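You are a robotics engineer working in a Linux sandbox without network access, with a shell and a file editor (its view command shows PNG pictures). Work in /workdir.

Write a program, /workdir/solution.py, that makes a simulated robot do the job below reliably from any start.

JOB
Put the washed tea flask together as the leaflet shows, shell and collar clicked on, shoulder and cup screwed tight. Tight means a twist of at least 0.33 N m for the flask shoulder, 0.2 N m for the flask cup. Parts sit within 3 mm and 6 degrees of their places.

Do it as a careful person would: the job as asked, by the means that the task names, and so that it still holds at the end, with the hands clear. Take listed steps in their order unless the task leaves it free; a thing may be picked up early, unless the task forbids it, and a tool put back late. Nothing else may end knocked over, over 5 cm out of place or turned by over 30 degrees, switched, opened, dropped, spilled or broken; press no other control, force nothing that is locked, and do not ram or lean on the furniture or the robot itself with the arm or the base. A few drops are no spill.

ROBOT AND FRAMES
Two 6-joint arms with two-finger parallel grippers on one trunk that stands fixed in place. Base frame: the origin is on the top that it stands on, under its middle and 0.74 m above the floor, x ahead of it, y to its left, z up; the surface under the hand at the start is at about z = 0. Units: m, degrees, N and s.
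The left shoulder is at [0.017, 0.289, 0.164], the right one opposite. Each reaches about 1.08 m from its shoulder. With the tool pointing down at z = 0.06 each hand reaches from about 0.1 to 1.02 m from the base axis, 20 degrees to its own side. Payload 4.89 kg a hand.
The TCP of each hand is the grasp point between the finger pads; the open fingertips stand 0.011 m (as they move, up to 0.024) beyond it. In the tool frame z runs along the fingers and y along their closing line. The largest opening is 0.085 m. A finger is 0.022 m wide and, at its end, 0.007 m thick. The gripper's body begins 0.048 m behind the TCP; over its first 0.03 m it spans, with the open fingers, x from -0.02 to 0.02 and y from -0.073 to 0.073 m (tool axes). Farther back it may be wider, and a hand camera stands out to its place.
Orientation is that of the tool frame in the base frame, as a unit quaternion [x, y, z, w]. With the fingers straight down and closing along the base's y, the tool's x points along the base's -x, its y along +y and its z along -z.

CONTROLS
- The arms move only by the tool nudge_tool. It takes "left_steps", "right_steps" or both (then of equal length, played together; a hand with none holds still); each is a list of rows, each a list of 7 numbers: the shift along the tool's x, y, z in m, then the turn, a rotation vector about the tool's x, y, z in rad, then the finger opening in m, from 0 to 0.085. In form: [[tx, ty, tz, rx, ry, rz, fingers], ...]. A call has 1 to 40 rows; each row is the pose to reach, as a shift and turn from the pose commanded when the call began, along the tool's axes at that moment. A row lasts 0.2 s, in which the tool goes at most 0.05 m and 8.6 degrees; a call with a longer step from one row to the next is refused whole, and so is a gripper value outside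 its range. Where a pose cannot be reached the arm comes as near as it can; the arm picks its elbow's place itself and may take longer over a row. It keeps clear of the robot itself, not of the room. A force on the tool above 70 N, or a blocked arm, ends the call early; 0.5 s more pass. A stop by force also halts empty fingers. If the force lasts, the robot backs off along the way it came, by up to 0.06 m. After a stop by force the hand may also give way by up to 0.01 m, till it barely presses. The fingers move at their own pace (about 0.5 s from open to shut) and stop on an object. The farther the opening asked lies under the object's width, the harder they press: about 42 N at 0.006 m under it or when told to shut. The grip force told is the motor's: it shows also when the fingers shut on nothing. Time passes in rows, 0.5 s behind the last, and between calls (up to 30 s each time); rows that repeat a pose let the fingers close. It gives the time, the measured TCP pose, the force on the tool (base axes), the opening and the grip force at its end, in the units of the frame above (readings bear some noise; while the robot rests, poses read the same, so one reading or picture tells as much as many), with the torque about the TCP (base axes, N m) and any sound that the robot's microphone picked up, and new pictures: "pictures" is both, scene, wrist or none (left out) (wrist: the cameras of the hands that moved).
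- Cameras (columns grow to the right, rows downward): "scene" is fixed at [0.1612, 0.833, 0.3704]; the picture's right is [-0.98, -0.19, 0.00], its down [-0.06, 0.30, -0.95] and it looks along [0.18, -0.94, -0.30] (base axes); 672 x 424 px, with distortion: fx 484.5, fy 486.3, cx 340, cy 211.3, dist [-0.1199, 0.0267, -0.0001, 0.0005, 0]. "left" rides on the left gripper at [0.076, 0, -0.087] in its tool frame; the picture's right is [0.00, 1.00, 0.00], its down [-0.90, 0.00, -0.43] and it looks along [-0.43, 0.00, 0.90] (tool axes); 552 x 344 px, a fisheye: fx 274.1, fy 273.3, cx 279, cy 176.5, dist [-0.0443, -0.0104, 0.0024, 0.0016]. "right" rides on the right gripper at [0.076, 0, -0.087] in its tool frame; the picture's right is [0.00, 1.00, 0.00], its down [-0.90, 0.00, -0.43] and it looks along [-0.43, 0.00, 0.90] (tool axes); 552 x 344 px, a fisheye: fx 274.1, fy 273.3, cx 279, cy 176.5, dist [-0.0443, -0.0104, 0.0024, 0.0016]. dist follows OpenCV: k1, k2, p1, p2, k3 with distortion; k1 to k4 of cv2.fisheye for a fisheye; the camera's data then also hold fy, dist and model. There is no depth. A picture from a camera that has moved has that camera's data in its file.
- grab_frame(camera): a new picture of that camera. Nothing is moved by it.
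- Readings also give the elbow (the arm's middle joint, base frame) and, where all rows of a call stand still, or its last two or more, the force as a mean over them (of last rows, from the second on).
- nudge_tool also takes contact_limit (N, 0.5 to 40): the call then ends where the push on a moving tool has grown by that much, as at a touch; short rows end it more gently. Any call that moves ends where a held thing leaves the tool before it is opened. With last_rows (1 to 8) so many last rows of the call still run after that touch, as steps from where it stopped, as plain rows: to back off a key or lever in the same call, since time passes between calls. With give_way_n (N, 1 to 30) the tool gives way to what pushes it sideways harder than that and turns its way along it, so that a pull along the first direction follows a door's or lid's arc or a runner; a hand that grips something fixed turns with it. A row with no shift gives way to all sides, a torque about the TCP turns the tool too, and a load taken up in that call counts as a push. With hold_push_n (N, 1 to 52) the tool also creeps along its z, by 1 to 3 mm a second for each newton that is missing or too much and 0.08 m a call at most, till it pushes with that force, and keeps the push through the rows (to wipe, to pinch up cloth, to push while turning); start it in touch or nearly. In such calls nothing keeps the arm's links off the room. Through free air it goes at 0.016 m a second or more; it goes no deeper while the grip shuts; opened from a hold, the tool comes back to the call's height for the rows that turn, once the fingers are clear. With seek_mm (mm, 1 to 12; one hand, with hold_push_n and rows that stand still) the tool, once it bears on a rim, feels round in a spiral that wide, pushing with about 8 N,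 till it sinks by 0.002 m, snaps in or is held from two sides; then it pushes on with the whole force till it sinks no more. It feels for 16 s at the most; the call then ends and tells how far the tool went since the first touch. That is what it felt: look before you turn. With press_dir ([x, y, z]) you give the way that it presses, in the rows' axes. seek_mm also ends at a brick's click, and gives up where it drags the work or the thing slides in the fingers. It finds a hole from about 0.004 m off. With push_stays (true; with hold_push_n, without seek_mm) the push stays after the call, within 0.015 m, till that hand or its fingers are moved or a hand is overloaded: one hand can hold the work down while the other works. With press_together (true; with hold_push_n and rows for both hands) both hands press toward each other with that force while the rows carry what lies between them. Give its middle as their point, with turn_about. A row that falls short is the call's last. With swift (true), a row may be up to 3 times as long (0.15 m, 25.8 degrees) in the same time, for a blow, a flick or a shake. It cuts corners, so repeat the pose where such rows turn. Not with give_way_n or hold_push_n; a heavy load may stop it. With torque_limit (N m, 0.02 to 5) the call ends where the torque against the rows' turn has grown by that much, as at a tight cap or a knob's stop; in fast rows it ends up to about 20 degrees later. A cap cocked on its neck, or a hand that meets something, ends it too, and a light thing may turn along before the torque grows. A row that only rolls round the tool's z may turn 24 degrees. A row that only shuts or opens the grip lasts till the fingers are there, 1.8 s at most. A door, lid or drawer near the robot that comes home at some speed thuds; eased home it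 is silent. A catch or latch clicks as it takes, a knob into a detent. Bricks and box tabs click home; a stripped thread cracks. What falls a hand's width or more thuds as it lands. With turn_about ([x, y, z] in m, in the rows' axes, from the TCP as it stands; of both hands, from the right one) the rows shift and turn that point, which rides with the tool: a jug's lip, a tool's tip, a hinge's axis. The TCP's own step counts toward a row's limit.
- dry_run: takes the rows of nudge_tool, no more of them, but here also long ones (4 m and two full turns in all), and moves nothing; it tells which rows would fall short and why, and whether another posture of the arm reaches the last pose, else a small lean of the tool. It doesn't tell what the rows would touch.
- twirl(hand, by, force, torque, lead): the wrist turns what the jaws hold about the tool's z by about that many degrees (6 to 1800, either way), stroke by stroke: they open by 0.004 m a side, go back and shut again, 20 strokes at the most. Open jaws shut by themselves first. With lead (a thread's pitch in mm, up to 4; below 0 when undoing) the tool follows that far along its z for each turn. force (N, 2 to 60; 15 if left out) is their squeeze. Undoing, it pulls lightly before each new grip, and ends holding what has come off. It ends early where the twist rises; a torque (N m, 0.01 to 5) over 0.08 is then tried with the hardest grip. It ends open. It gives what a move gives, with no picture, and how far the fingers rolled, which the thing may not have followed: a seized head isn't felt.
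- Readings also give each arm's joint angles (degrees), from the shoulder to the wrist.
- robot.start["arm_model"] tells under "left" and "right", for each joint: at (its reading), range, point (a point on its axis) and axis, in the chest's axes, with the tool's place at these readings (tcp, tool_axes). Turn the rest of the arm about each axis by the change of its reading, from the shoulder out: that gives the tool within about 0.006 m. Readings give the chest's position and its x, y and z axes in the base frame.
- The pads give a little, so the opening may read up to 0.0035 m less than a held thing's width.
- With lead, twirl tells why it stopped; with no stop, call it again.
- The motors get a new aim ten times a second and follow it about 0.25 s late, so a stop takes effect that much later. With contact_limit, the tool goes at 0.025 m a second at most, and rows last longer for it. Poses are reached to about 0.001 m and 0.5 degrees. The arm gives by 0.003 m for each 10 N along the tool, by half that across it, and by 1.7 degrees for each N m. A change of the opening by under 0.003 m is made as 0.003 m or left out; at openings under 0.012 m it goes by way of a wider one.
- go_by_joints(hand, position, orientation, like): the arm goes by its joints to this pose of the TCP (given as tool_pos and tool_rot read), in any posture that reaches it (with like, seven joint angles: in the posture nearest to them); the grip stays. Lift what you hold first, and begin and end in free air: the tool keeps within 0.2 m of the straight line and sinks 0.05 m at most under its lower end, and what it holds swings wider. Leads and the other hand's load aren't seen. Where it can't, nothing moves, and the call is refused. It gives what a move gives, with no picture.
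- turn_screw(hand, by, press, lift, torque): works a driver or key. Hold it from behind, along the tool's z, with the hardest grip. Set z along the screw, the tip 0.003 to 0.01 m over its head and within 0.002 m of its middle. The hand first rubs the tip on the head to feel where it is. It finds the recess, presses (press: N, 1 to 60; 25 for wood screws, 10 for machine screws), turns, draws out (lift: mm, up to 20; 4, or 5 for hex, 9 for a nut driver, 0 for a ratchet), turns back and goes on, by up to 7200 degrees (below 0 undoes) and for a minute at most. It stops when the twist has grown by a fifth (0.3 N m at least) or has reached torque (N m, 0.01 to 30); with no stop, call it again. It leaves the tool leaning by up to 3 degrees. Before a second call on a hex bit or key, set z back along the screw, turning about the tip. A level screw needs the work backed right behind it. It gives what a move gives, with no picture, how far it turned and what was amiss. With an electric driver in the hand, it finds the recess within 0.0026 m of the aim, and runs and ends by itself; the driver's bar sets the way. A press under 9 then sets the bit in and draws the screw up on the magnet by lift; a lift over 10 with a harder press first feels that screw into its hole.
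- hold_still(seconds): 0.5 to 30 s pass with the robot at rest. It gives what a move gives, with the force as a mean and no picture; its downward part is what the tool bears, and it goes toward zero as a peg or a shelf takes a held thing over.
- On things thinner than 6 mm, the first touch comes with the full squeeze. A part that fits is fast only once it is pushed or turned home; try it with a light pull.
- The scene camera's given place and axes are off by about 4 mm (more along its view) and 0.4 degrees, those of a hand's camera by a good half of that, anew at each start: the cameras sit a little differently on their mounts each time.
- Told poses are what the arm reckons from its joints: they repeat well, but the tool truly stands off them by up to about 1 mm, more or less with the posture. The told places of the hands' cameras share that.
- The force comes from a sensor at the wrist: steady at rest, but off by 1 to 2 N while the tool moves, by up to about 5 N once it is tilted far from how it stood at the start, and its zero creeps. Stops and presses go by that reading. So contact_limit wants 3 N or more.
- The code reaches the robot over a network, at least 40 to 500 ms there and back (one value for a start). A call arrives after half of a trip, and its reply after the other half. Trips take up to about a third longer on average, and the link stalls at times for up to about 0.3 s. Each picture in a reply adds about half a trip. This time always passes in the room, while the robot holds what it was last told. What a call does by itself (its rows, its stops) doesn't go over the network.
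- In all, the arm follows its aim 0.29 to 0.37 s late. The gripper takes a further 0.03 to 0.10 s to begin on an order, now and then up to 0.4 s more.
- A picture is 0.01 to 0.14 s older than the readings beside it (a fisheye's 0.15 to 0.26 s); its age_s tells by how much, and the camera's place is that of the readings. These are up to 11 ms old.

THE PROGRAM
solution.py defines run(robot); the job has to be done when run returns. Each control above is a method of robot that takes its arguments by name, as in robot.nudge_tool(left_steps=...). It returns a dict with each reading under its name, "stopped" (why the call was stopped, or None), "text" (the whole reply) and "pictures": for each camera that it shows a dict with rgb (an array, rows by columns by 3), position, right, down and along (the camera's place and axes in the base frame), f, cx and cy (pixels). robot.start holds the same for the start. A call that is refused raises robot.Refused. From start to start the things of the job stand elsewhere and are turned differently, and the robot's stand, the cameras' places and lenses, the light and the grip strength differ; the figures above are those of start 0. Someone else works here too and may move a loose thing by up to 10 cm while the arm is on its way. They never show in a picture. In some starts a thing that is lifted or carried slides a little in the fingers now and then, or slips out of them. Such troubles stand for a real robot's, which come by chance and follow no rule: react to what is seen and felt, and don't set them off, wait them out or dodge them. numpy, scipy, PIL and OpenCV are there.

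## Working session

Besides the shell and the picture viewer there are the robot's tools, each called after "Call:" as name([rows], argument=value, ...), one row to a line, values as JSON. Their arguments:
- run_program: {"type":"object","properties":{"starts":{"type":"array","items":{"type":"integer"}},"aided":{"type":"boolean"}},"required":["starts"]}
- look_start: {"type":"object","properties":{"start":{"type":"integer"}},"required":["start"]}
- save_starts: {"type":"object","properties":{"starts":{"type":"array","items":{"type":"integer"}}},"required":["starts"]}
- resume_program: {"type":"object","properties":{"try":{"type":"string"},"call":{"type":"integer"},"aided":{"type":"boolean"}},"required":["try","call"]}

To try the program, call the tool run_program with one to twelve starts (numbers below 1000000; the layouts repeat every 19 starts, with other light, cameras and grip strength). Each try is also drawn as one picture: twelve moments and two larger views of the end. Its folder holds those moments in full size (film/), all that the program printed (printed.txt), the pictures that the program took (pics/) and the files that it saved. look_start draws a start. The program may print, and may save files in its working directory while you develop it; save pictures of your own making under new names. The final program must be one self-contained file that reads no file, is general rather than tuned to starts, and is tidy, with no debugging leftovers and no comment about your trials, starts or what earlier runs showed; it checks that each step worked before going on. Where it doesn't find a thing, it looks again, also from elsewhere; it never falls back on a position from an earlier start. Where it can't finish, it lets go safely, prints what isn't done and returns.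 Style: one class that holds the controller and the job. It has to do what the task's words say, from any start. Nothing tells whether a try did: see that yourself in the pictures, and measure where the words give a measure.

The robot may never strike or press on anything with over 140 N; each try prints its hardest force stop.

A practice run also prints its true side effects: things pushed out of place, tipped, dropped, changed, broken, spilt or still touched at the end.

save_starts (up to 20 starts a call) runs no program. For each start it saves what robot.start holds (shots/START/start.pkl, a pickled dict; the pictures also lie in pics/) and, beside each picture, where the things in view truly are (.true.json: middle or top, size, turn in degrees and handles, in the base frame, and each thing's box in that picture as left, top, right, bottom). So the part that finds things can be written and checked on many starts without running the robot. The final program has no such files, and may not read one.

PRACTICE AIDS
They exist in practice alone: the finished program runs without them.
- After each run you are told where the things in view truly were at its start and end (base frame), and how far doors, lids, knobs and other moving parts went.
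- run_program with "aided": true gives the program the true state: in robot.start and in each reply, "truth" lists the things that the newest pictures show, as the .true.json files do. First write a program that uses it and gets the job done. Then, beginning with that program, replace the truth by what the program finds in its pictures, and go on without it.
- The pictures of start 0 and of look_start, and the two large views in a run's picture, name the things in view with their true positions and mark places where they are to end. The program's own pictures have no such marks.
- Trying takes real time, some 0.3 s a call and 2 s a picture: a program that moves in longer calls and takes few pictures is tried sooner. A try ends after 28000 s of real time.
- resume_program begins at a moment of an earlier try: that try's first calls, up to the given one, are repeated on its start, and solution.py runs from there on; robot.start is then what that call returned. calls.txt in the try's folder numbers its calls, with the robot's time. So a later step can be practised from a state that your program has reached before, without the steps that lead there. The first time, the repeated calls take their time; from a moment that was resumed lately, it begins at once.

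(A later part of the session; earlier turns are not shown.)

```bash
cd /workdir && sed -n 1,420p src/main.py
```

```text
"""Puts the tea flask together: pad, shell, liner, seal, shoulder, collar, strainer, cork and cup on the foot."""
from itertools import product

import cv2
import numpy as np
from scipy.spatial.transform import Rotation

MM = 0.001
UP = np.array([0.0, 0.0, 1.0])
ARM_AXES = {"left": np.array([0.06, 0.42]), "right": np.array([0.06, -0.42])}
PARKING = {"left": np.array([0.40, 0.36, 0.36]), "right": np.array([0.40, -0.36, 0.36])}
SURVEY = ((0.45, 0.36, 0), (0.45, 0.18, 0), (0.45, 0.0, 0), (0.30, 0.02, -90), (0.28, 0.18, 0), (0.30, 0.34, 90))
SURVEY_RISES = (0.0, 0.05, 0.025)
FINGERS_DOWN = Rotation.from_euler("y", 180, degrees=True)
CAMERA = np.array([0.076, 0.0, -0.087])
WRIST = np.array([0.0, 0.0, -0.242])
TOP_LENS = np.array([[260, 0, -260], [0, 260, -260], [0, 0, -1]])
MOUNT_DOUBT = np.diag([0.0025, 0.0025, 0.003, 0.005, 0.005, 0.005]) ** 2
MAX_SWING = 145.0
STIFFNESS = 2300.0
TRAY = 0.004
BACK = 0.55
TWIST_AIM = 1.5
TWIST_ENOUGH = 1.25
LOST = "left the tool"
LEVEL = (0.004, 0.004, 0.0)

# The parts in the leaflet's order, lengths in mm. Heights of a part's underside on the flask: where it
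# first meets the flask (entry), where it comes to lie (rest) and where it belongs (seat). It is gripped
# over a width, depth below its top, and by its wall at that radius if one is given. press is the finger
# opening and the force (N) that send it home. A screwed part is tight at a twist (N m), and a push (N)
# keeps the flask from turning along with it.
PARTS = {
    "foot": dict(radius=54, height=19, seat=0),
    "pad": dict(radius=28, height=20, seat=10, entry=20, rest=16,
                wall=24.4, width=6.5, depth=7, press=(46, 4)),
    "shell": dict(radius=46.5, height=135, seat=10, entry=20, rest=10,
                  wall=44.7, width=4, depth=22, press=(85, 28), clicks=True),
    "liner": dict(radius=37, height=185, seat=19, entry=145, rest=19,
                  width=32, depth=20, press=(22, 4)),
    "seal": dict(radius=22.5, height=12, seat=177, entry=204, rest=197,
                 wall=17.2, width=9, depth=5, press=(36, 12)),
    "shoulder": dict(radius=51, height=69, seat=135, entry=204, rest=143,
                     width=54, depth=22, press=(30, 4), tight=0.33, push=28),
    "collar": dict(radius=26, height=16, seat=193, entry=204, rest=195,
                   width=52, depth=8, press=(40, 28), clicks=True),
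    "strainer": dict(radius=16, height=62, seat=162, entry=209, rest=162,
                     width=31.5, depth=10, press=(22, 6)),
    "cork": dict(radius=16.5, height=31, seat=207, entry=224, rest=207,
                 width=32.5, depth=9, press=(16, 10)),
    "cup": dict(radius=30.5, height=69, seat=178, entry=238, rest=184,
                width=60.5, depth=47, press=(20, 4), tight=0.2, push=22),
}

# How the loose parts look from above: circular edges as (radius, height), inner edges with a negative
# radius, and a circle on a face whose colour is warm or neutral. They are searched for in this order.
# A match under the least one is something else, such as a drawing on the leaflet.
LOOKS = {
    "shoulder": dict(rims=[(-16.7, 69), (51.3, 16), (20.4, 69), (26.8, 58)], face=(42, 28), warm=False, least=0.42),
    "pad": dict(rims=[(28, 20), (-8.5, 9), (27.7, 0)], face=(26, 20), warm=True, least=0.5),
    "shell": dict(rims=[(-43.9, 135), (46.7, 134), (46.5, 0)], face=(45.2, 135), warm=True, least=0.38),
    "seal": dict(rims=[(22.5, 12), (-16.2, 12)], face=(19.3, 12), warm=False, least=0.53),
    "foot": dict(rims=[(53.9, 7.7), (-40.1, 15), (53.3, 0)], face=(47, 8), warm=False, least=0.33),
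    "cup": dict(rims=[(27.8, 66.5), (26.1, 69), (30.1, 0)], face=(15, 69), warm=True, least=0.46),
    "cork": dict(rims=[(16.4, 31)], face=(9, 31), warm=True, least=0.64),
    "collar": dict(rims=[(-23.5, 15.5), (26, 16), (24.8, 0), (-21.4, 1.3)], face=(24.5, 14), warm=False, least=0.38),
    "liner": dict(rims=[(-12.7, 185), (15.7, 185), (36.4, 135), (22, 158)], face=(29, 146), warm=False, least=0.28),
    "strainer": dict(rims=[(15.8, 62), (-13.1, 62)], face=(14.5, 62), warm=False, least=0.38),
}

# How the flask looks, by the last part put on.
STAGES = {
    "foot": LOOKS["foot"],
    "pad": LOOKS["foot"],
    "shell": dict(rims=[(-43.9, 145), (46.7, 144), (-28, 30)], face=(45.2, 145), warm=True),
    "liner": dict(rims=[(-12.7, 204), (15.7, 204), (36.4, 154), (22, 177)], face=(29, 165), warm=False),
    "seal": dict(rims=[(-43.9, 145), (46.7, 144)], face=(45.2, 145), warm=True),
    "shoulder": dict(rims=[(51.3, 151), (-16.7, 204), (26.8, 193)], face=(42, 163), warm=False),
    "collar": dict(rims=[(51.3, 151), (25.9, 209), (-16.7, 204)], face=(42, 163), warm=False),
    "strainer": dict(rims=[(51.3, 151), (25.9, 209), (-13.1, 224), (15.8, 224)], face=(42, 163), warm=False),
    "cork": dict(rims=[(51.3, 151), (25.9, 209), (16.4, 238)], face=(9, 238), warm=True),
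    "cup": dict(rims=[(51.3, 151), (27.8, 244.5), (26.1, 247)], face=(15, 247), warm=True),
}

# The liner topples easily if it slips out. Its profile as (radius, height), the height of its axis when it
# lies, the least match, and the grips on it then, the surest first, as (height, width, slants to its axis).
LYING = dict(profile=[(21, 0), (21, 9), (34, 15), (36.5, 26), (36.5, 138), (24, 158), (15, 161), (15, 185)],
             axis=41, least=0.22, grips=[(110, 73, (78, 90)), (175, 32, (78, 95))])


class FlaskJob:
    def __init__(self, robot):
        self.robot = robot
        self.state = robot.start
        self.opening = {hand: 0.085 for hand in PARKING}
        self.mounts = {hand: np.zeros(6) for hand in PARKING}
        self.doubts = {hand: MOUNT_DOUBT for hand in PARKING}
        self.places = {}
        self.homes = {}
        self.first_sight = None
        self.built = ["foot"]
        self.handle = 0.0
        self.held = None
        self.hand = "left"
        self.clicked = False
        self.sprung = False

    # ---- arms

    @staticmethod
    def downward(yaw, lean=0.0):
        return Rotation.from_euler("ZY", [yaw, lean], degrees=True) * FINGERS_DOWN

    @staticmethod
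    def fingertip(opening):
        return np.sqrt(0.0567 ** 2 - (opening / 2 - 0.0055) ** 2) - 0.032

    @staticmethod
    def wrap(angle):
        return (angle + 180.0) % 360.0 - 180.0

    @staticmethod
    def outward(hand, position):
        return np.degrees(np.arctan2(*(position[:2] - ARM_AXES[hand])[::-1]))

    @staticmethod
    def heading(hand, position):
        x, y = position[:2] - ARM_AXES[hand]
        aside = np.arcsin(min(0.133 / np.hypot(x, y), 0.9))
        return np.degrees(np.arctan2(y, x) + (aside if hand == "left" else -aside))

    def yaw(self, hand, position, rotation):
        across = rotation.apply([0, 1, 0])
        heading = self.heading(hand, position)
        return heading + self.wrap(np.degrees(np.arctan2(-across[0], across[1])) - heading)

    def pose(self, hand):
        return (np.array(self.state[hand + "_tool_pos"], float),
                Rotation.from_quat(self.state[hand + "_tool_rot"]))

    def push(self, hand):
        return self.state.get(hand + "_mean force", self.state[hand + "_ft_force"])[2]

    def rows(self, hand, poses):
        position, rotation = self.pose(hand)
        back = rotation.inv()
        return [[*back.apply(p - position), *(back * r).as_rotvec(), self.opening[hand]]
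                for p, r in poses]

    def holds(self, hand):
        return self.held is not None and self.held["hand"] == hand

    def nudge(self, hand, rows, **limits):
        """Plays rows, listens to the catches and notices a lost part. Returns why it stopped early, if it did."""
        self.state = self.robot.nudge_tool(**{hand + "_steps": [list(map(float, r)) for r in rows]}, **limits)
        heard = " ".join(line for line in self.state["text"].splitlines() if line.startswith("heard"))
        self.clicked |= "snap" in heard or "click" in heard
        self.sprung |= "pop" in heard
        stopped = self.state["stopped"] or ""
        if self.holds(hand):
            name, width = self.held["name"], self.state[hand + "_grip_width"]
            if LOST in stopped or self.state[hand + "_grip_force"] < 1.0 or width < 0.001:
                self.held = None
                raise RuntimeError(f"the {name} slipped out of the fingers")
            if width < self.held["width"] - 0.003:
                self.held["width"] = 0.0
                raise RuntimeError(f"the {name} has slid to the fingertips")
        return stopped

    def follow(self, hand, corners, step=0.035, **limits):
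        """Goes straight from corner to corner. Returns why it stopped early, if it did."""
        poses = []
        p0, r0 = self.pose(hand)
        for p1, r1 in corners:
            turn = (r0.inv() * r1).as_rotvec()
            count = int(np.ceil(max(np.linalg.norm(p1 - p0) / step, np.linalg.norm(turn) / 0.14)))
            poses += [(p0 + t * (p1 - p0), r0 * Rotation.from_rotvec(t * turn))
                      for t in np.linspace(0, 1, count + 1)[1:]]
            poses.append((p1, r1))
            p0, r0 = p1, r1
        for first in range(0, len(poses), 40):
            stopped = self.nudge(hand, self.rows(hand, poses[first:first + 40]), **limits)
            if stopped:
                return stopped
        return ""

    def shift(self, hand, by, **options):
        position, rotation = self.pose(hand)
        return self.follow(hand, [(position + by, rotation)], **options)

    def grip(self, hand, opening):
        self.opening[hand] = opening
        self.nudge(hand, [[0, 0, 0, 0, 0, 0, opening]] * 2)
        return self.state[hand + "_grip_width"]

    def outline(self, hand, rotation, opening=None):
        """Points on the underside of the hand and of what it holds, from the TCP in base axes."""
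        opening = self.opening[hand] if opening is None else opening
        half, tip = opening / 2, self.fingertip(opening)
        points = [[x, side * y, z] for side in (-1, 1) for x, y, z in (
            (0.011, half + 0.006, tip), (-0.011, half + 0.006, tip), (0.0, half + 0.022, -0.012),
            (0.02, 0.073, -0.04), (-0.02, 0.073, -0.04), (0.0, 0.03, -0.04), (-0.04, 0.025, -0.07),
            (0.05, 0.04, -0.065), (0.05, 0.0, -0.065), (0.1, 0.04, -0.065), (0.1, 0.0, -0.065))]
        if self.holds(hand):
            name = self.held["name"]
            rim = self.circle(np.linspace(0, 2 * np.pi, 12, endpoint=False)) * self.extent(name)
            points += [self.held["bottom"], *(self.held["bottom"] + self.held["axes"].apply(rim))]
        return rotation.apply(points)

    @staticmethod
    def circle(angles):
        return np.stack([np.cos(angles), np.sin(angles), 0 * angles], -1)

    @staticmethod
    def extent(name):
        return 0.09 if name == "shell" else PARTS[name]["radius"] * MM

    def bodies(self, skip=()):
        """Upright cylinders (x, y, radius, top) round everything that stands on the counter."""
        things = []
        for name, place in self.places.items():
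            for part in [] if name in skip else self.built if name == "foot" else [name]:
                top = PARTS[part]["height"] + (PARTS[part]["rest"] if name != part else 0)
                things.append([*place[:2], PARTS[part]["radius"] * MM, place[2] + top * MM])
        return np.array(things).reshape(-1, 4)

    def obstacles(self, skip=()):
        """The bodies and the shell's handle, which may point anywhere once the flask has been twisted."""
        things = list(self.bodies(skip))
        jug = "foot" if "shell" in self.built else "shell"
        if jug in self.places and jug not in skip:
            for angle in range(0, 360, 30) if "shoulder" in self.built else [self.handle]:
                x, y, z = self.places[jug] + 0.07 * self.circle(np.radians(angle))
                things.append([x, y, 0.025, z + 0.11])
        return np.array(things).reshape(-1, 4)

    def gaps(self, position, outline, skip=()):
        things = self.obstacles(skip)
        aside = np.linalg.norm((position + outline)[:, None, :2] - things[:, :2], axis=2) - things[:, 2]
        return aside, things[:, 3] - outline[:, 2:]

    def floor(self, hand, position, rotation, margin=0.025):
        """The lowest height of the TCP at which the hand clears everything there."""
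        outline = self.outline(hand, rotation)
        aside, heights = self.gaps(position, outline)
        return margin + heights[aside < margin].max(initial=0.015 - outline[:, 2].min())

    def route(self, hand, position, rotation):
        """Corners of the way to a pose: up, across as high as the things there ask for, down."""
        p0, r0 = self.pose(hand)
        swing = self.yaw(hand, position, rotation) - self.yaw(hand, p0, r0)
        tilt = (r0.inv() * Rotation.from_euler("z", -swing, degrees=True) * rotation).as_rotvec()
        line = [(p0 + t * (position - p0),
                 Rotation.from_euler("z", t * swing, degrees=True) * r0 * Rotation.from_rotvec(t * tilt))
                for t in np.linspace(0, 1, 25)]
        top = max(p0[2], position[2], *(self.floor(hand, p, r) for p, r in line))
        across = line[::12] if abs(swing) > 150 else line[::24]
        return [(np.array([*p[:2], top]), r) for p, r in across] + [(position, rotation)]

    def reaches(self, hand, position, rotation):
        rows = self.rows(hand, self.route(hand, position, rotation))
        return "fall short" not in self.robot.dry_run(**{hand + "_steps": rows})["text"]

    def travel(self, hand, position, rotation):
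        """Goes to a pose. Low down near the back wall, where the leaflet leans, it stops at a touch."""
        limits = dict(contact_limit=12.0) if position[0] > BACK and position[2] < 0.27 else {}
        step = 0.025 if self.holds(hand) else 0.04
        for _ in range(2):
            stopped = self.follow(hand, self.route(hand, position, rotation), step, **limits)
            if LOST not in stopped:
                break
        if stopped or np.linalg.norm(self.pose(hand)[0] - position) > 0.01:
            raise RuntimeError(f"the {hand} hand did not get where it should")

    def settle(self, hand, position, rotation):
        for _ in range(3):
            now, turned = self.pose(hand)
            if np.linalg.norm(now - position) < 0.0003 and (turned.inv() * rotation).magnitude() < 0.003:
                return
            self.follow(hand, [(position, rotation)])

    def park(self, hand):
        if np.linalg.norm(self.pose(hand)[0] - PARKING[hand]) > 0.02:
            self.travel(hand, PARKING[hand], self.downward(0))

    def feel_down(self, hand, height, slack=0.002, step=0.002):
        """Lowers the TCP to a height and returns whether it met something.

        A touch more than the slack above that height counts only if it comes twice at the same spot.
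        """
        last = np.inf
        for _ in range(4):
            if not self.shift(hand, (height - self.pose(hand)[0][2]) * UP, step=step, contact_limit=4.0):
                return False
            now = self.pose(hand)[0][2]
            if now < height + slack or now > last - 0.001:
                break
            last = now
        return True

    def reach_round(self, hand, name, height):
        """Lowers the open fingers round a part."""
        if self.feel_down(hand, height, step=0.003) and self.pose(hand)[0][2] > height + 0.002:
            raise RuntimeError(f"the fingers met something above the {name}")

    def close_on(self, hand, name):
        """Grips a part, and opens again if the width is not that of the part."""
        opening = self.opening[hand]
        width = self.grip(hand, 0.0)
        if abs(width - PARTS[name]["width"] * MM) > 0.0025:
            self.grip(hand, opening)
            raise RuntimeError(f"the fingers closed to {width:.3f} m, which is not the {name}")
        return width

    def bear_down(self, hand, force, rows=10):
        self.nudge(hand, [[0, 0, 0, 0, 0, 0, self.opening[hand]]] * rows, hold_push_n=force)

    def click_in(self, hand, force):
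        """Pushes at an even pace, since a jolt can spring an earlier catch, and harder if nothing clicks."""
        for more in (force, force / 2):
            if not self.clicked:
                self.shift(hand, -more / STIFFNESS * UP, step=0.001)

    def unload(self, hand, idle):
        for _ in range(3):
            load = self.push(hand) - idle
            if load < 2.0:
                return
            self.shift(hand, load / STIFFNESS * UP)

    # ---- picking up and setting down

    @staticmethod
    def room_for(name):
        """The opening at which the fingers go round a part, or round its wall."""
        return 0.02 if "wall" in PARTS[name] else min(PARTS[name]["width"] * MM + 0.02, 0.085)

    def grip_pose(self, name, place, rotation, wall=0.0):
        part = PARTS[name]
        tips = place + (part["height"] - part["depth"]) * MM * UP
        return tips + rotation.apply([0, wall * MM, -self.fingertip(part["width"] * MM)])

    def clearance(self, position, outline, skip=()):
        aside, heights = self.gaps(position, outline, skip)
        return aside[heights > position[2] - 0.015].min(initial=0.04)

    def choose_grip(self, hand, name):
        """The reachable grip with the most room round the hand, leaning only where it must."""
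        place, wall, opening = self.places[name], PARTS[name].get("wall", 0), self.room_for(name)
        outward = self.outward(hand, place)
        for lean in (0, 10, 20, 30):
            choices = []
            for side in ((-1, 1) if wall else (0,)):
                for yaw in outward + (np.arange(-30, 31, 15) if lean else np.arange(-105, 106, 15)):
                    rotation = self.downward(yaw, lean)
                    position = self.grip_pose(name, place, rotation, side * wall)
                    room = self.clearance(position, self.outline(hand, rotation, opening), [name])
                    cost = abs(yaw - (outward if lean else 0)) / 10000 - room
                    if name == "shell":
                        cost += self.handle_cost(hand, yaw)
                    choices.append((cost, side, position, rotation))
            for _, side, position, rotation in sorted(choices, key=lambda c: c[0])[:3]:
                if self.reaches(hand, position - 0.003 * UP, rotation):
                    return rotation, side * wall
        raise RuntimeError(f"the {name} is out of reach")

    def handle_cost(self, hand, yaw):
        swing = self.wrap(yaw + 180 - self.handle - self.heading(hand, self.places["foot"]))
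        return max(abs(swing) - 100, 0) / 1000

    def pick(self, hand, name):
        place = self.places[name]
        rotation, wall = self.choose_grip(hand, name)
        position = self.grip_pose(name, place, rotation, wall)
        above = position + (PARTS[name]["depth"] * MM + 0.012) * UP
        self.grip(hand, self.room_for(name))
        self.travel(hand, above + 0.01 * UP, rotation)
        self.settle(hand, above, rotation)
        if self.offset(self.look(hand), name) > 0.003:
            raise RuntimeError(f"the {name} is no longer where it was")
        self.reach_round(hand, name, position[2])
        width = self.close_on(hand, name)
        position, rotation = self.pose(hand)
        bottom = rotation.inv().apply(place - position)
        bottom[1] = -wall * MM
        self.held = dict(hand=hand, name=name, bottom=bottom, axes=rotation.inv(), width=width,
                         room=self.room_for(name))
        self.homes[name] = self.places.pop(name)
        self.see_grip(hand, wall != 0)
        if self.shift(hand, 0.02 * UP, step=0.008):
            raise RuntimeError(f"the {name} did not come up with the hand")

    def carry_pose(self, bottom, spin):
        """The pose of the TCP that stands the held part upright at a place, turned about its axis."""
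        axes = self.held["axes"]
        rotation = Rotation.from_euler("z", spin, degrees=True) * axes.inv()
        return bottom - rotation.apply(self.held["bottom"]), rotation

    def held_place(self, hand):
        position, rotation = self.pose(hand)
        return position + rotation.apply(self.held["bottom"])

    def held_height(self, hand):
        return self.held_place(hand)[2] - self.places["foot"][2]

    def let_go(self, hand, idle):
        self.unload(hand, idle)
        held, self.held = self.held, None
        self.grip(hand, held["room"])
        self.shift(hand, (PARTS[held["name"]]["depth"] * MM + 0.015) * UP, step=0.01)

    def set_down(self, hand, spot):
        position, rotation = self.carry_pose(spot, 0)
        self.travel(hand, position + (PARTS[self.held["name"]]["depth"] * MM + 0.015) * UP, rotation)
        idle = self.push(hand)
        self.feel_down(hand, position[2] - 0.005, 0.008)
        self.places[self.held["name"]] = np.array([*self.held_place(hand)[:2], spot[2]])
        self.let_go(hand, idle)

    def fetch(self, hand, name):
```

```bash
cd /workdir && sed -n 420,800p src/main.py
```

```text
    def fetch(self, hand, name):
        """Picks a part up. The seal goes on only from upright fingers, so it may need a better spot first."""
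        self.locate(hand, name)
        self.pick(hand, name)
        if name == "seal" and self.held["axes"].apply(UP)[2] > -0.995:
            self.set_down(hand, self.free_spot(hand, self.homes[name]))
            self.locate(hand, name)
            self.pick(hand, name)

    def free_spot(self, hand, near):
        """A spot with room round it, near a place and far enough from the arm's own base for upright fingers."""
        spots = near + np.array([[x, y, 0] for x in np.arange(0, 0.16, 0.01) for y in np.arange(-0.12, 0.13, 0.01)])
        things = self.obstacles()
        room = (np.linalg.norm(spots[:, None, :2] - things[:, :2], axis=2) - things[:, 2]).min(1)
        merit = np.minimum(room, 0.07) - 0.2 * np.linalg.norm(spots - near, axis=1)
        merit[np.linalg.norm(spots[:, :2] - ARM_AXES[hand], axis=1) < 0.29] = -1
        return spots[np.argmax(merit)]

    def choose_spin(self, hand, name, target):
        if name == "shell":
            return 180 - self.handle
        position, rotation = self.carry_pose(target, 0)
        return -self.yaw(hand, position, rotation)

    def line_up(self, hand, name, spin):
        """Brings the held part over the flask, with a last look at both."""
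        for _ in range(3):
            yaw = self.yaw(hand, *self.carry_pose(self.places["foot"], spin))
            self.travel(hand, *self.view_pose(hand, "foot", yaw))
            if self.offset(self.look(hand), "foot") > 0.0015:
                self.locate(hand, "foot")
            entry = self.places["foot"] + PARTS[name]["entry"] * MM * UP
            self.travel(hand, *self.carry_pose(entry + 0.018 * UP, spin))
            picture = self.look(hand)
            self.see_slide(picture)
            if name != "pad" or self.offset(picture, "foot") < 0.003:
                self.settle(hand, *self.carry_pose(entry + 0.006 * UP, spin))
                return
        raise RuntimeError("the flask is no longer where it was")

    def set_in(self, hand, name):
        """Lowers the held part onto the flask till it rests where it should, and lets go."""
        spin = self.choose_spin(hand, name, self.places["foot"])
        self.line_up(hand, name, spin)
        idle = self.push(hand)
        rest = PARTS[name]["rest"] * MM
        shifts = [np.zeros(3), *(0.0012 * self.circle(np.arange(6) * np.pi / 3)),
                  *(0.0025 * self.circle(np.arange(8) * np.pi / 4))]
        for shift in shifts:
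            if shift.any():
                height = self.held_height(hand)
                self.unload(hand, idle)
                self.shift(hand, 0.003 * UP)
                self.settle(hand, *self.carry_pose(self.places["foot"] + shift + (height + 0.003) * UP, spin))
            home = self.pose(hand)[0][2] - self.held_height(hand) + rest
            if self.held_height(hand) < rest + 0.03 or not self.feel_down(hand, home + 0.012, step=0.004):
                if not self.feel_down(hand, home - 0.009, 0.012):
                    raise RuntimeError(f"the {name} finds nothing to rest on")
            self.note(f"{name} stops {1000 * (self.held_height(hand) - rest):.1f} mm over its rest, off {np.round((self.held_place(hand) - self.places['foot'])[:2] / MM, 1)}")
            if self.held_height(hand) > rest + 0.003:
                self.see_slide(self.look(hand))
            if self.held_height(hand) < rest + 0.003:
                self.let_go(hand, idle)
                return
        raise RuntimeError(f"the {name} does not go in")

    def press_home(self, hand, name):
        """Presses on the top of a part with the fingertips and checks that it is down on its seat."""
        part = PARTS[name]
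        opening, force = part["press"][0] * MM, part["press"][1]
        rotation = self.downward(self.yaw(hand, *self.pose(hand)))
        top = self.places["foot"] + ((part["seat"] + part["height"]) * MM + self.fingertip(opening)) * UP
        loose = (part["rest"] - part["seat"]) * MM
        self.grip(hand, opening)
        self.follow(hand, [(top + (loose + 0.015) * UP, rotation)])
        self.settle(hand, top + (loose + 0.012) * UP, rotation)
        idle = self.push(hand)
        touched = self.feel_down(hand, top[2] - 0.005, 0.007 + (0 if "tight" in part else loose))
        if touched and part.get("clicks"):
            self.click_in(hand, force)
        elif touched and force > 4:
            self.bear_down(hand, force + idle)
        height = self.pose(hand)[0][2] - top[2]
        self.note(f"{name} pressed with {self.push(hand):.1f} N, {1000 * height:.1f} mm over its seat, clicked {self.clicked}")
        self.unload(hand, idle)
        self.shift(hand, (loose + 0.025) * UP, step=0.01)
        if not touched or height > 0.002:
            raise RuntimeError(f"the {name} is not on its seat")
        if part.get("clicks") and not self.clicked:
            raise RuntimeError(f"the {name} did not click")

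    def centre_pad(self, hand):
        """Pushes a pad that lies askew on the foot over the peg, by closing the fingers round it twice."""
        width = 2 * PARTS["pad"]["radius"] * MM
        position = self.places["foot"] + (PARTS["foot"]["height"] * MM + self.fingertip(width)) * UP
        self.grip(hand, 0.085)
        for turn in (45, -45):
            self.travel(hand, position + 0.02 * UP, self.downward(self.heading(hand, position) + turn))
            self.reach_round(hand, "pad", position[2])
            self.grip(hand, width + 0.001)
            self.grip(hand, 0.085)
            self.shift(hand, 0.03 * UP, step=0.01)

    def turn(self, hand, name, angles, **limits):
        """Rolls the shut hand through some angles. Returns whether the twist stopped it."""
        stopped = self.nudge(hand, [[0, 0, 0, 0, 0, np.radians(angle), 0.0] for angle in angles], **limits)
        if self.state[hand + "_grip_width"] < PARTS[name]["width"] * MM - 0.0025:
            raise RuntimeError(f"the {name} slipped in the fingers as it was turned")
        return "torque" in stopped

    def turn_stroke(self, hand, name, heading, zero, force):
        """Turns the gripped part as far as the wrist goes or till it is tight. Returns the greatest twist."""
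        part = PARTS[name]
        self.bear_down(hand, force, 4)
        room = self.yaw(hand, *self.pose(hand)) - heading + MAX_SWING
        stopped = self.turn(hand, name, [*np.linspace(0, room, 40)[1:], room], hold_push_n=force, torque_limit=0.13)
        twist = self.state[hand + "_torque"][2] - zero
        self.note(f"{name} ran: twist {twist:.2f} yaw {self.yaw(hand, *self.pose(hand)) - heading:.1f} z {1000 * self.pose(hand)[0][2]:.1f} {stopped}")
        if not stopped and twist < 0.12:
            return twist
        self.bear_down(hand, part["push"], 8)
        for push in range(part["push"], part["push"] + 14):
            if twist >= TWIST_AIM * part["tight"] or self.yaw(hand, *self.pose(hand)) < heading - MAX_SWING - 10:
                break
            angle = 7 if twist < 0.12 else 3
            self.turn(hand, name, (angle / 2, angle, angle), hold_push_n=push)
            twist = max(twist, self.state[hand + "_torque"][2] - zero)
            self.note(f"{name} twist {self.state[hand + '_torque'][2] - zero:.2f} yaw {self.yaw(hand, *self.pose(hand)) - heading:.1f} at {np.round(1000 * self.pose(hand)[0], 1)} push {self.push(hand):.1f}")
        return twist

    def centre_on(self, hand, name):
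        """Measures the flask's place afresh by the part that sits loosely on it."""
        self.places[name] = self.places["foot"] + PARTS[name]["rest"] * MM * UP
        self.locate(hand, name)
        self.places["foot"][:2] = self.places.pop(name)[:2]

    def screw_on(self, hand, name):
        part = PARTS[name]
        self.centre_on(hand, name)
        heading = self.heading(hand, self.places["foot"])
        start = self.downward(heading + MAX_SWING)
        position = self.grip_pose(name, self.places["foot"] + part["rest"] * MM * UP, start)
        seated = position[2] - (part["rest"] - part["seat"]) * MM
        self.grip(hand, part["width"] * MM + 0.014)
        self.travel(hand, position + (part["depth"] * MM + 0.015) * UP, start)
        self.reach_round(hand, name, position[2])
        for force in (8, 12, 12, 12, 12, 12):
            idle, zero = self.push(hand), self.state[hand + "_torque"][2]
            self.close_on(hand, name)
            try:
                twist = self.turn_stroke(hand, name, heading, zero, force)
            finally:
                self.unload(hand, idle)
                self.grip(hand, self.state[hand + "_grip_width"] + 0.014)
            if twist >= TWIST_ENOUGH * part["tight"]:
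                break
            now = self.yaw(hand, *self.pose(hand))
            position[2] = max(position[2] - 0.004 * (heading + MAX_SWING - now) / 360, seated)
            self.follow(hand, [(position, self.downward(yaw)) for yaw in np.linspace(now, heading + MAX_SWING, 3)[1:]])
        self.shift(hand, (part["depth"] * MM + 0.025) * UP, step=0.01)
        if twist < TWIST_ENOUGH * part["tight"]:
            raise RuntimeError(f"the {name} does not come tight")
        print(f"The {name} is screwed on with {twist:.2f} N m.")

    # ---- the job

    def hand_for(self, name):
        return "left" if self.places[name][1] > self.places["foot"][1] else "right"

    def put_on(self, name):
        self.hand = self.hand_for(name)
        self.park("right" if self.hand == "left" else "left")
        self.clicked = False
        self.locate(self.hand, "foot")
        self.fetch(self.hand, name)
        self.set_in(self.hand, name)
        self.built.append(name)
        if name == "shell":
            self.handle = 180.0

    def fasten(self, name):
        if "tight" in PARTS[name]:
            self.screw_on(self.hand, name)
        self.press_home(self.hand, name)

    def empty_hands(self):
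        if self.held:
            self.set_down(self.held["hand"], self.homes[self.held["name"]])

    def start_afresh(self):
        self.empty_hands()
        lost = [] if "foot" in self.places else ["foot"]
        self.survey([name for name in LOOKS if name not in self.built or name in lost])

    def back_off(self):
        self.park(self.hand)
        if "foot" not in self.places:
            self.survey(["foot"])
        self.locate(self.hand, "foot")
        if self.built[-1] == "pad":
            self.centre_pad(self.hand)

    def persist(self, step, name, remedy, tries):
        for left in range(tries - 1, -1, -1):
            try:
                if left < tries - 1:
                    remedy()
                return step(name)
            except (RuntimeError, self.robot.Refused) as trouble:
                self.note(f"TROUBLE {trouble}")
                if not left:
                    raise
                print(f"Trying again because {trouble}.")

    def fit_part(self, name):
        self.persist(self.put_on, name, self.start_afresh, 6)
        self.persist(self.fasten, name, self.back_off, 3)

    def clear_hands(self):
        for step, *arguments in ((self.empty_hands,), (self.park, "left"), (self.park, "right")):
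            try:
                step(*arguments)
            except (RuntimeError, self.robot.Refused) as trouble:
                print(f"While clearing the hands: {trouble}.")

    def run(self):
        to_do = list(PARTS)[1:]
        try:
            for hand in PARKING:
                self.shift(hand, max(0.36 - self.pose(hand)[0][2], 0.001) * UP)
            self.survey(list(LOOKS))
            while to_do:
                self.fit_part(to_do[0])
                to_do.pop(0)
            print("All parts are on, but a catch sprang open again." if self.sprung else "The flask is put together.")
        except (RuntimeError, self.robot.Refused) as trouble:
            print(f"Stopped because {trouble}. Not fitted: {', '.join(to_do)}.")
        self.clear_hands()

    # ---- pictures

    def camera(self, picture):
        """The place and axes of the camera, corrected for how it sits on its mount."""
        mount = self.mounts[picture["hand"]]
        return (picture["position"] + picture["axes"] @ mount[:3],
                picture["axes"] @ Rotation.from_rotvec(mount[3:]).as_matrix())

    def unsure(self, hand):
        """How little is known of a camera's mount: 2 at first, 0 once it has seen a few things."""
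        return int(np.sqrt(np.trace(self.doubts[hand][:2, :2])) / 0.0012)

    @staticmethod
    def lens(picture, rays):
        aside = np.maximum(np.hypot(rays[..., 0], rays[..., 1]), 1e-9)
        angle = np.arctan2(aside, rays[..., 2])
        scale = angle * np.polyval([*picture["dist"][::-1], 1], angle ** 2) / aside
        return rays[..., :2] * scale[..., None] * [picture["f"], picture["fy"]] + [picture["cx"], picture["cy"]]

    def project(self, picture, points):
        eye, axes = self.camera(picture)
        return self.lens(picture, (points - eye) @ axes)

    @staticmethod
    def sample(picture, pixels):
        grid = pixels.astype(np.float32).reshape(len(pixels), -1, 2)
        colours = cv2.remap(picture["image"], grid, None, cv2.INTER_CUBIC, borderMode=cv2.BORDER_REPLICATE)
        return np.maximum(colours, 0).reshape(*pixels.shape[:-1], 3)

    def in_view(self, picture, points, pixels):
        """Whether points lie in the picture and not behind the fingers."""
        rows, columns = picture["image"].shape[:2]
        seen = np.all((pixels > [30, 4]) & (pixels < [columns - 30, rows - 20]), axis=-1)
        position, rotation = picture["tool"]
        rays = (points - position) @ rotation.as_matrix() - CAMERA
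        for x in (0.013, 0.0, -0.013):
            along = (x - CAMERA[0]) / np.minimum(rays[..., 0], -1e-6)
            outside = np.abs(rays[..., 1] * along) - picture["opening"] / 2
            depth = CAMERA[2] + rays[..., 2] * along
            back = self.fingertip(picture["opening"]) + 0.003 - depth
            finger = (back > 0) & (outside > -0.002) & (outside < 0.013 + 0.6 * back)
            seen &= ~((along < 1) & (finger | (depth < -0.035)))
        if picture["load"]:
            bottom, part = picture["load"]
            eye, rays = picture["position"], points - picture["position"]
            for height in bottom[2] + np.linspace(0, part["height"] * MM, 4):
                crossing = eye + rays * (height - eye[2]) / rays[..., 2:]
                seen &= np.linalg.norm((crossing - bottom)[..., :2], axis=-1) > part["radius"] * MM + 0.003
        return seen

    @staticmethod
    def exposed(rims, points, eye):
        """Whether points on the rims of a part are clear of its higher rims, all in the part's own axes."""
        clear = np.ones(points.shape[:2], bool)
        for radius, height in rims:
            along = (height - points[..., 2]) / (eye[2] - points[..., 2])
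            reach = np.linalg.norm(points[..., :2] + along[..., None] * (eye[:2] - points[..., :2]), axis=-1)
            alike = (rims[:, :1] * radius > 0)
            clear &= ~(alike & (along > 1e-6) & (reach * np.sign(radius) < radius + 0.0007))
        return clear

    @staticmethod
    def common_shift(strengths, normals, slack):
        """How far along each normal the edges lie under the one shift, of some pixels at most, that meets most."""
        grid = np.arange(-slack, slack + 0.1, 0.5)
        shifts = np.stack(np.meshgrid(grid, grid), -1).reshape(-1, 2)
        lengths = np.linalg.norm(shifts, axis=1)
        along = normals @ shifts[lengths <= slack].T
        met = np.take_along_axis(strengths, np.int32(4 * along + strengths.shape[1] / 2), 1).sum(0)
        return along[:, np.argmax(met * (1 - 0.02 * lengths[lengths <= slack]))]

    def edges(self, picture, rims, place, reach):
        """Finds, sector by sector, the edge in the picture within some pixels of each rim."""
        angles = (np.arange(24)[:, None] + np.linspace(-0.4, 0.4, 5)) * np.pi / 12
        own = np.abs(rims[:, 0, None, None, None]) * self.circle(angles) + rims[:, 1, None, None, None] * UP
        points = own + place
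        pixels = self.project(picture, points)
        tangents = self.project(picture, points + 1e-4 * self.circle(angles + np.pi / 2)) - pixels
        normals = tangents[..., ::-1] * [1, -1] / np.linalg.norm(tangents, axis=-1, keepdims=True)
        steps = np.arange(-reach - 1, reach + 1.01, 0.25)
        profiles = self.sample(picture, pixels[..., None, :] + steps[:, None] * normals[..., None, :]).mean(2)
        seen = self.in_view(picture, points, pixels).all(2)
        seen &= self.exposed(rims, own[:, :, 2], picture["position"] - place)
        points, normals, profiles, steps = points[seen][:, 2], normals[seen][:, 2], profiles[seen], steps[3:-3]
        slopes = np.linalg.norm(profiles[:, 4:] - profiles[:, :-4], axis=-1)
        slopes /= np.sqrt(profiles.mean((1, 2)) + 20)[:, None]
        before, at, after = slopes[:, :-2], slopes[:, 1:-1], slopes[:, 2:]
        window = min(reach, 2)
        expected = self.common_shift(at / (at + 1.5), normals, reach - window)
        merit = at * (at >= before) * (at >= after) * np.exp(-((steps - expected[:, None]) / window) ** 2)
        best = merit.argmax(1)[:, None]
        before, at, after, merit = (np.take_along_axis(v, best, 1)[:, 0] for v in (before, at, after, merit))
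        offsets = steps[best[:, 0]] + 0.125 * (before - after) / np.minimum(before - 2 * at + after, -1e-6)
        return points, normals, offsets, (merit > 0) * at ** 2 / (at ** 2 + 0.36)

    def fit(self, pictures, rims, place, spread, learn=False):
        """Moves the rims of a part onto the edges in the pictures, all of one camera.

        The spread tells how far its place may be off along x, y and z. Returns the share of the rims
        that the pictures bear out and the place. The camera's mount is refined along with it.
        """
        hand = pictures[0]["hand"]
        mount = self.mounts[hand]
        prior = np.diag(np.r_[np.zeros(6), 1 / np.maximum(spread, 1e-6) ** 2])
        prior[:6, :6] = np.linalg.inv(self.doubts[hand])
        change, centre = np.zeros(9), place
        for reach in (4 + 4 * self.unsure(hand), 3, 2, 1.5, 1.5):
            slopes, offsets, weights = [], [], []
            for picture in pictures:
                points, normals, offset, weight = self.edges(picture, rims, centre, reach)
                eye, view = self.camera(picture)
                rays = (points - eye) @ view
                moved = self.lens(picture, rays[:, None] + 1e-5 * np.eye(3)) - self.lens(picture, rays)[:, None]
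                slope = (moved * normals[:, None]).sum(2) / 1e-5
                slopes.append(np.c_[-slope, np.cross(slope, rays), slope @ view.T])
                offsets.append(offset)
                weights.append(weight)
            slopes, offsets, weights = map(np.concatenate, (slopes, offsets, weights))
            step = np.zeros(9)
            for scale in (reach, reach / 2, reach / 4, reach / 4):
                trust = weights ** 2 / (1 + ((offsets - slopes @ step) / scale) ** 2)
                known = prior + slopes.T * trust @ slopes
                step = np.linalg.solve(known, slopes.T * trust @ offsets - prior @ change)
            change += step
            centre = place + change[6:]
            self.mounts[hand] = mount + change[:6]
        support = (weights * (np.abs(offsets - slopes @ step) < 0.5)).sum() / (len(weights) + 4)
        if learn and support > 0.5:
            self.doubts[hand] = np.linalg.inv(known)[:6, :6] + np.diag([0.0001] * 3 + [0.0003] * 3) ** 2
        else:
            self.mounts[hand] = mount
        return support, centre

    @staticmethod
    def directions(image):
        """The directions of the edges in an image as doubled angles, shorter where an edge is faint."""
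        down, right = np.gradient(np.sqrt(image + 10), axis=(0, 1))
        field = ((right + 1j * down) ** 2).sum(2)
        return field / (np.abs(field) + 0.09)

    def top_view(self, picture):
        """The edges in the picture that the camera would take if it looked straight down."""
```

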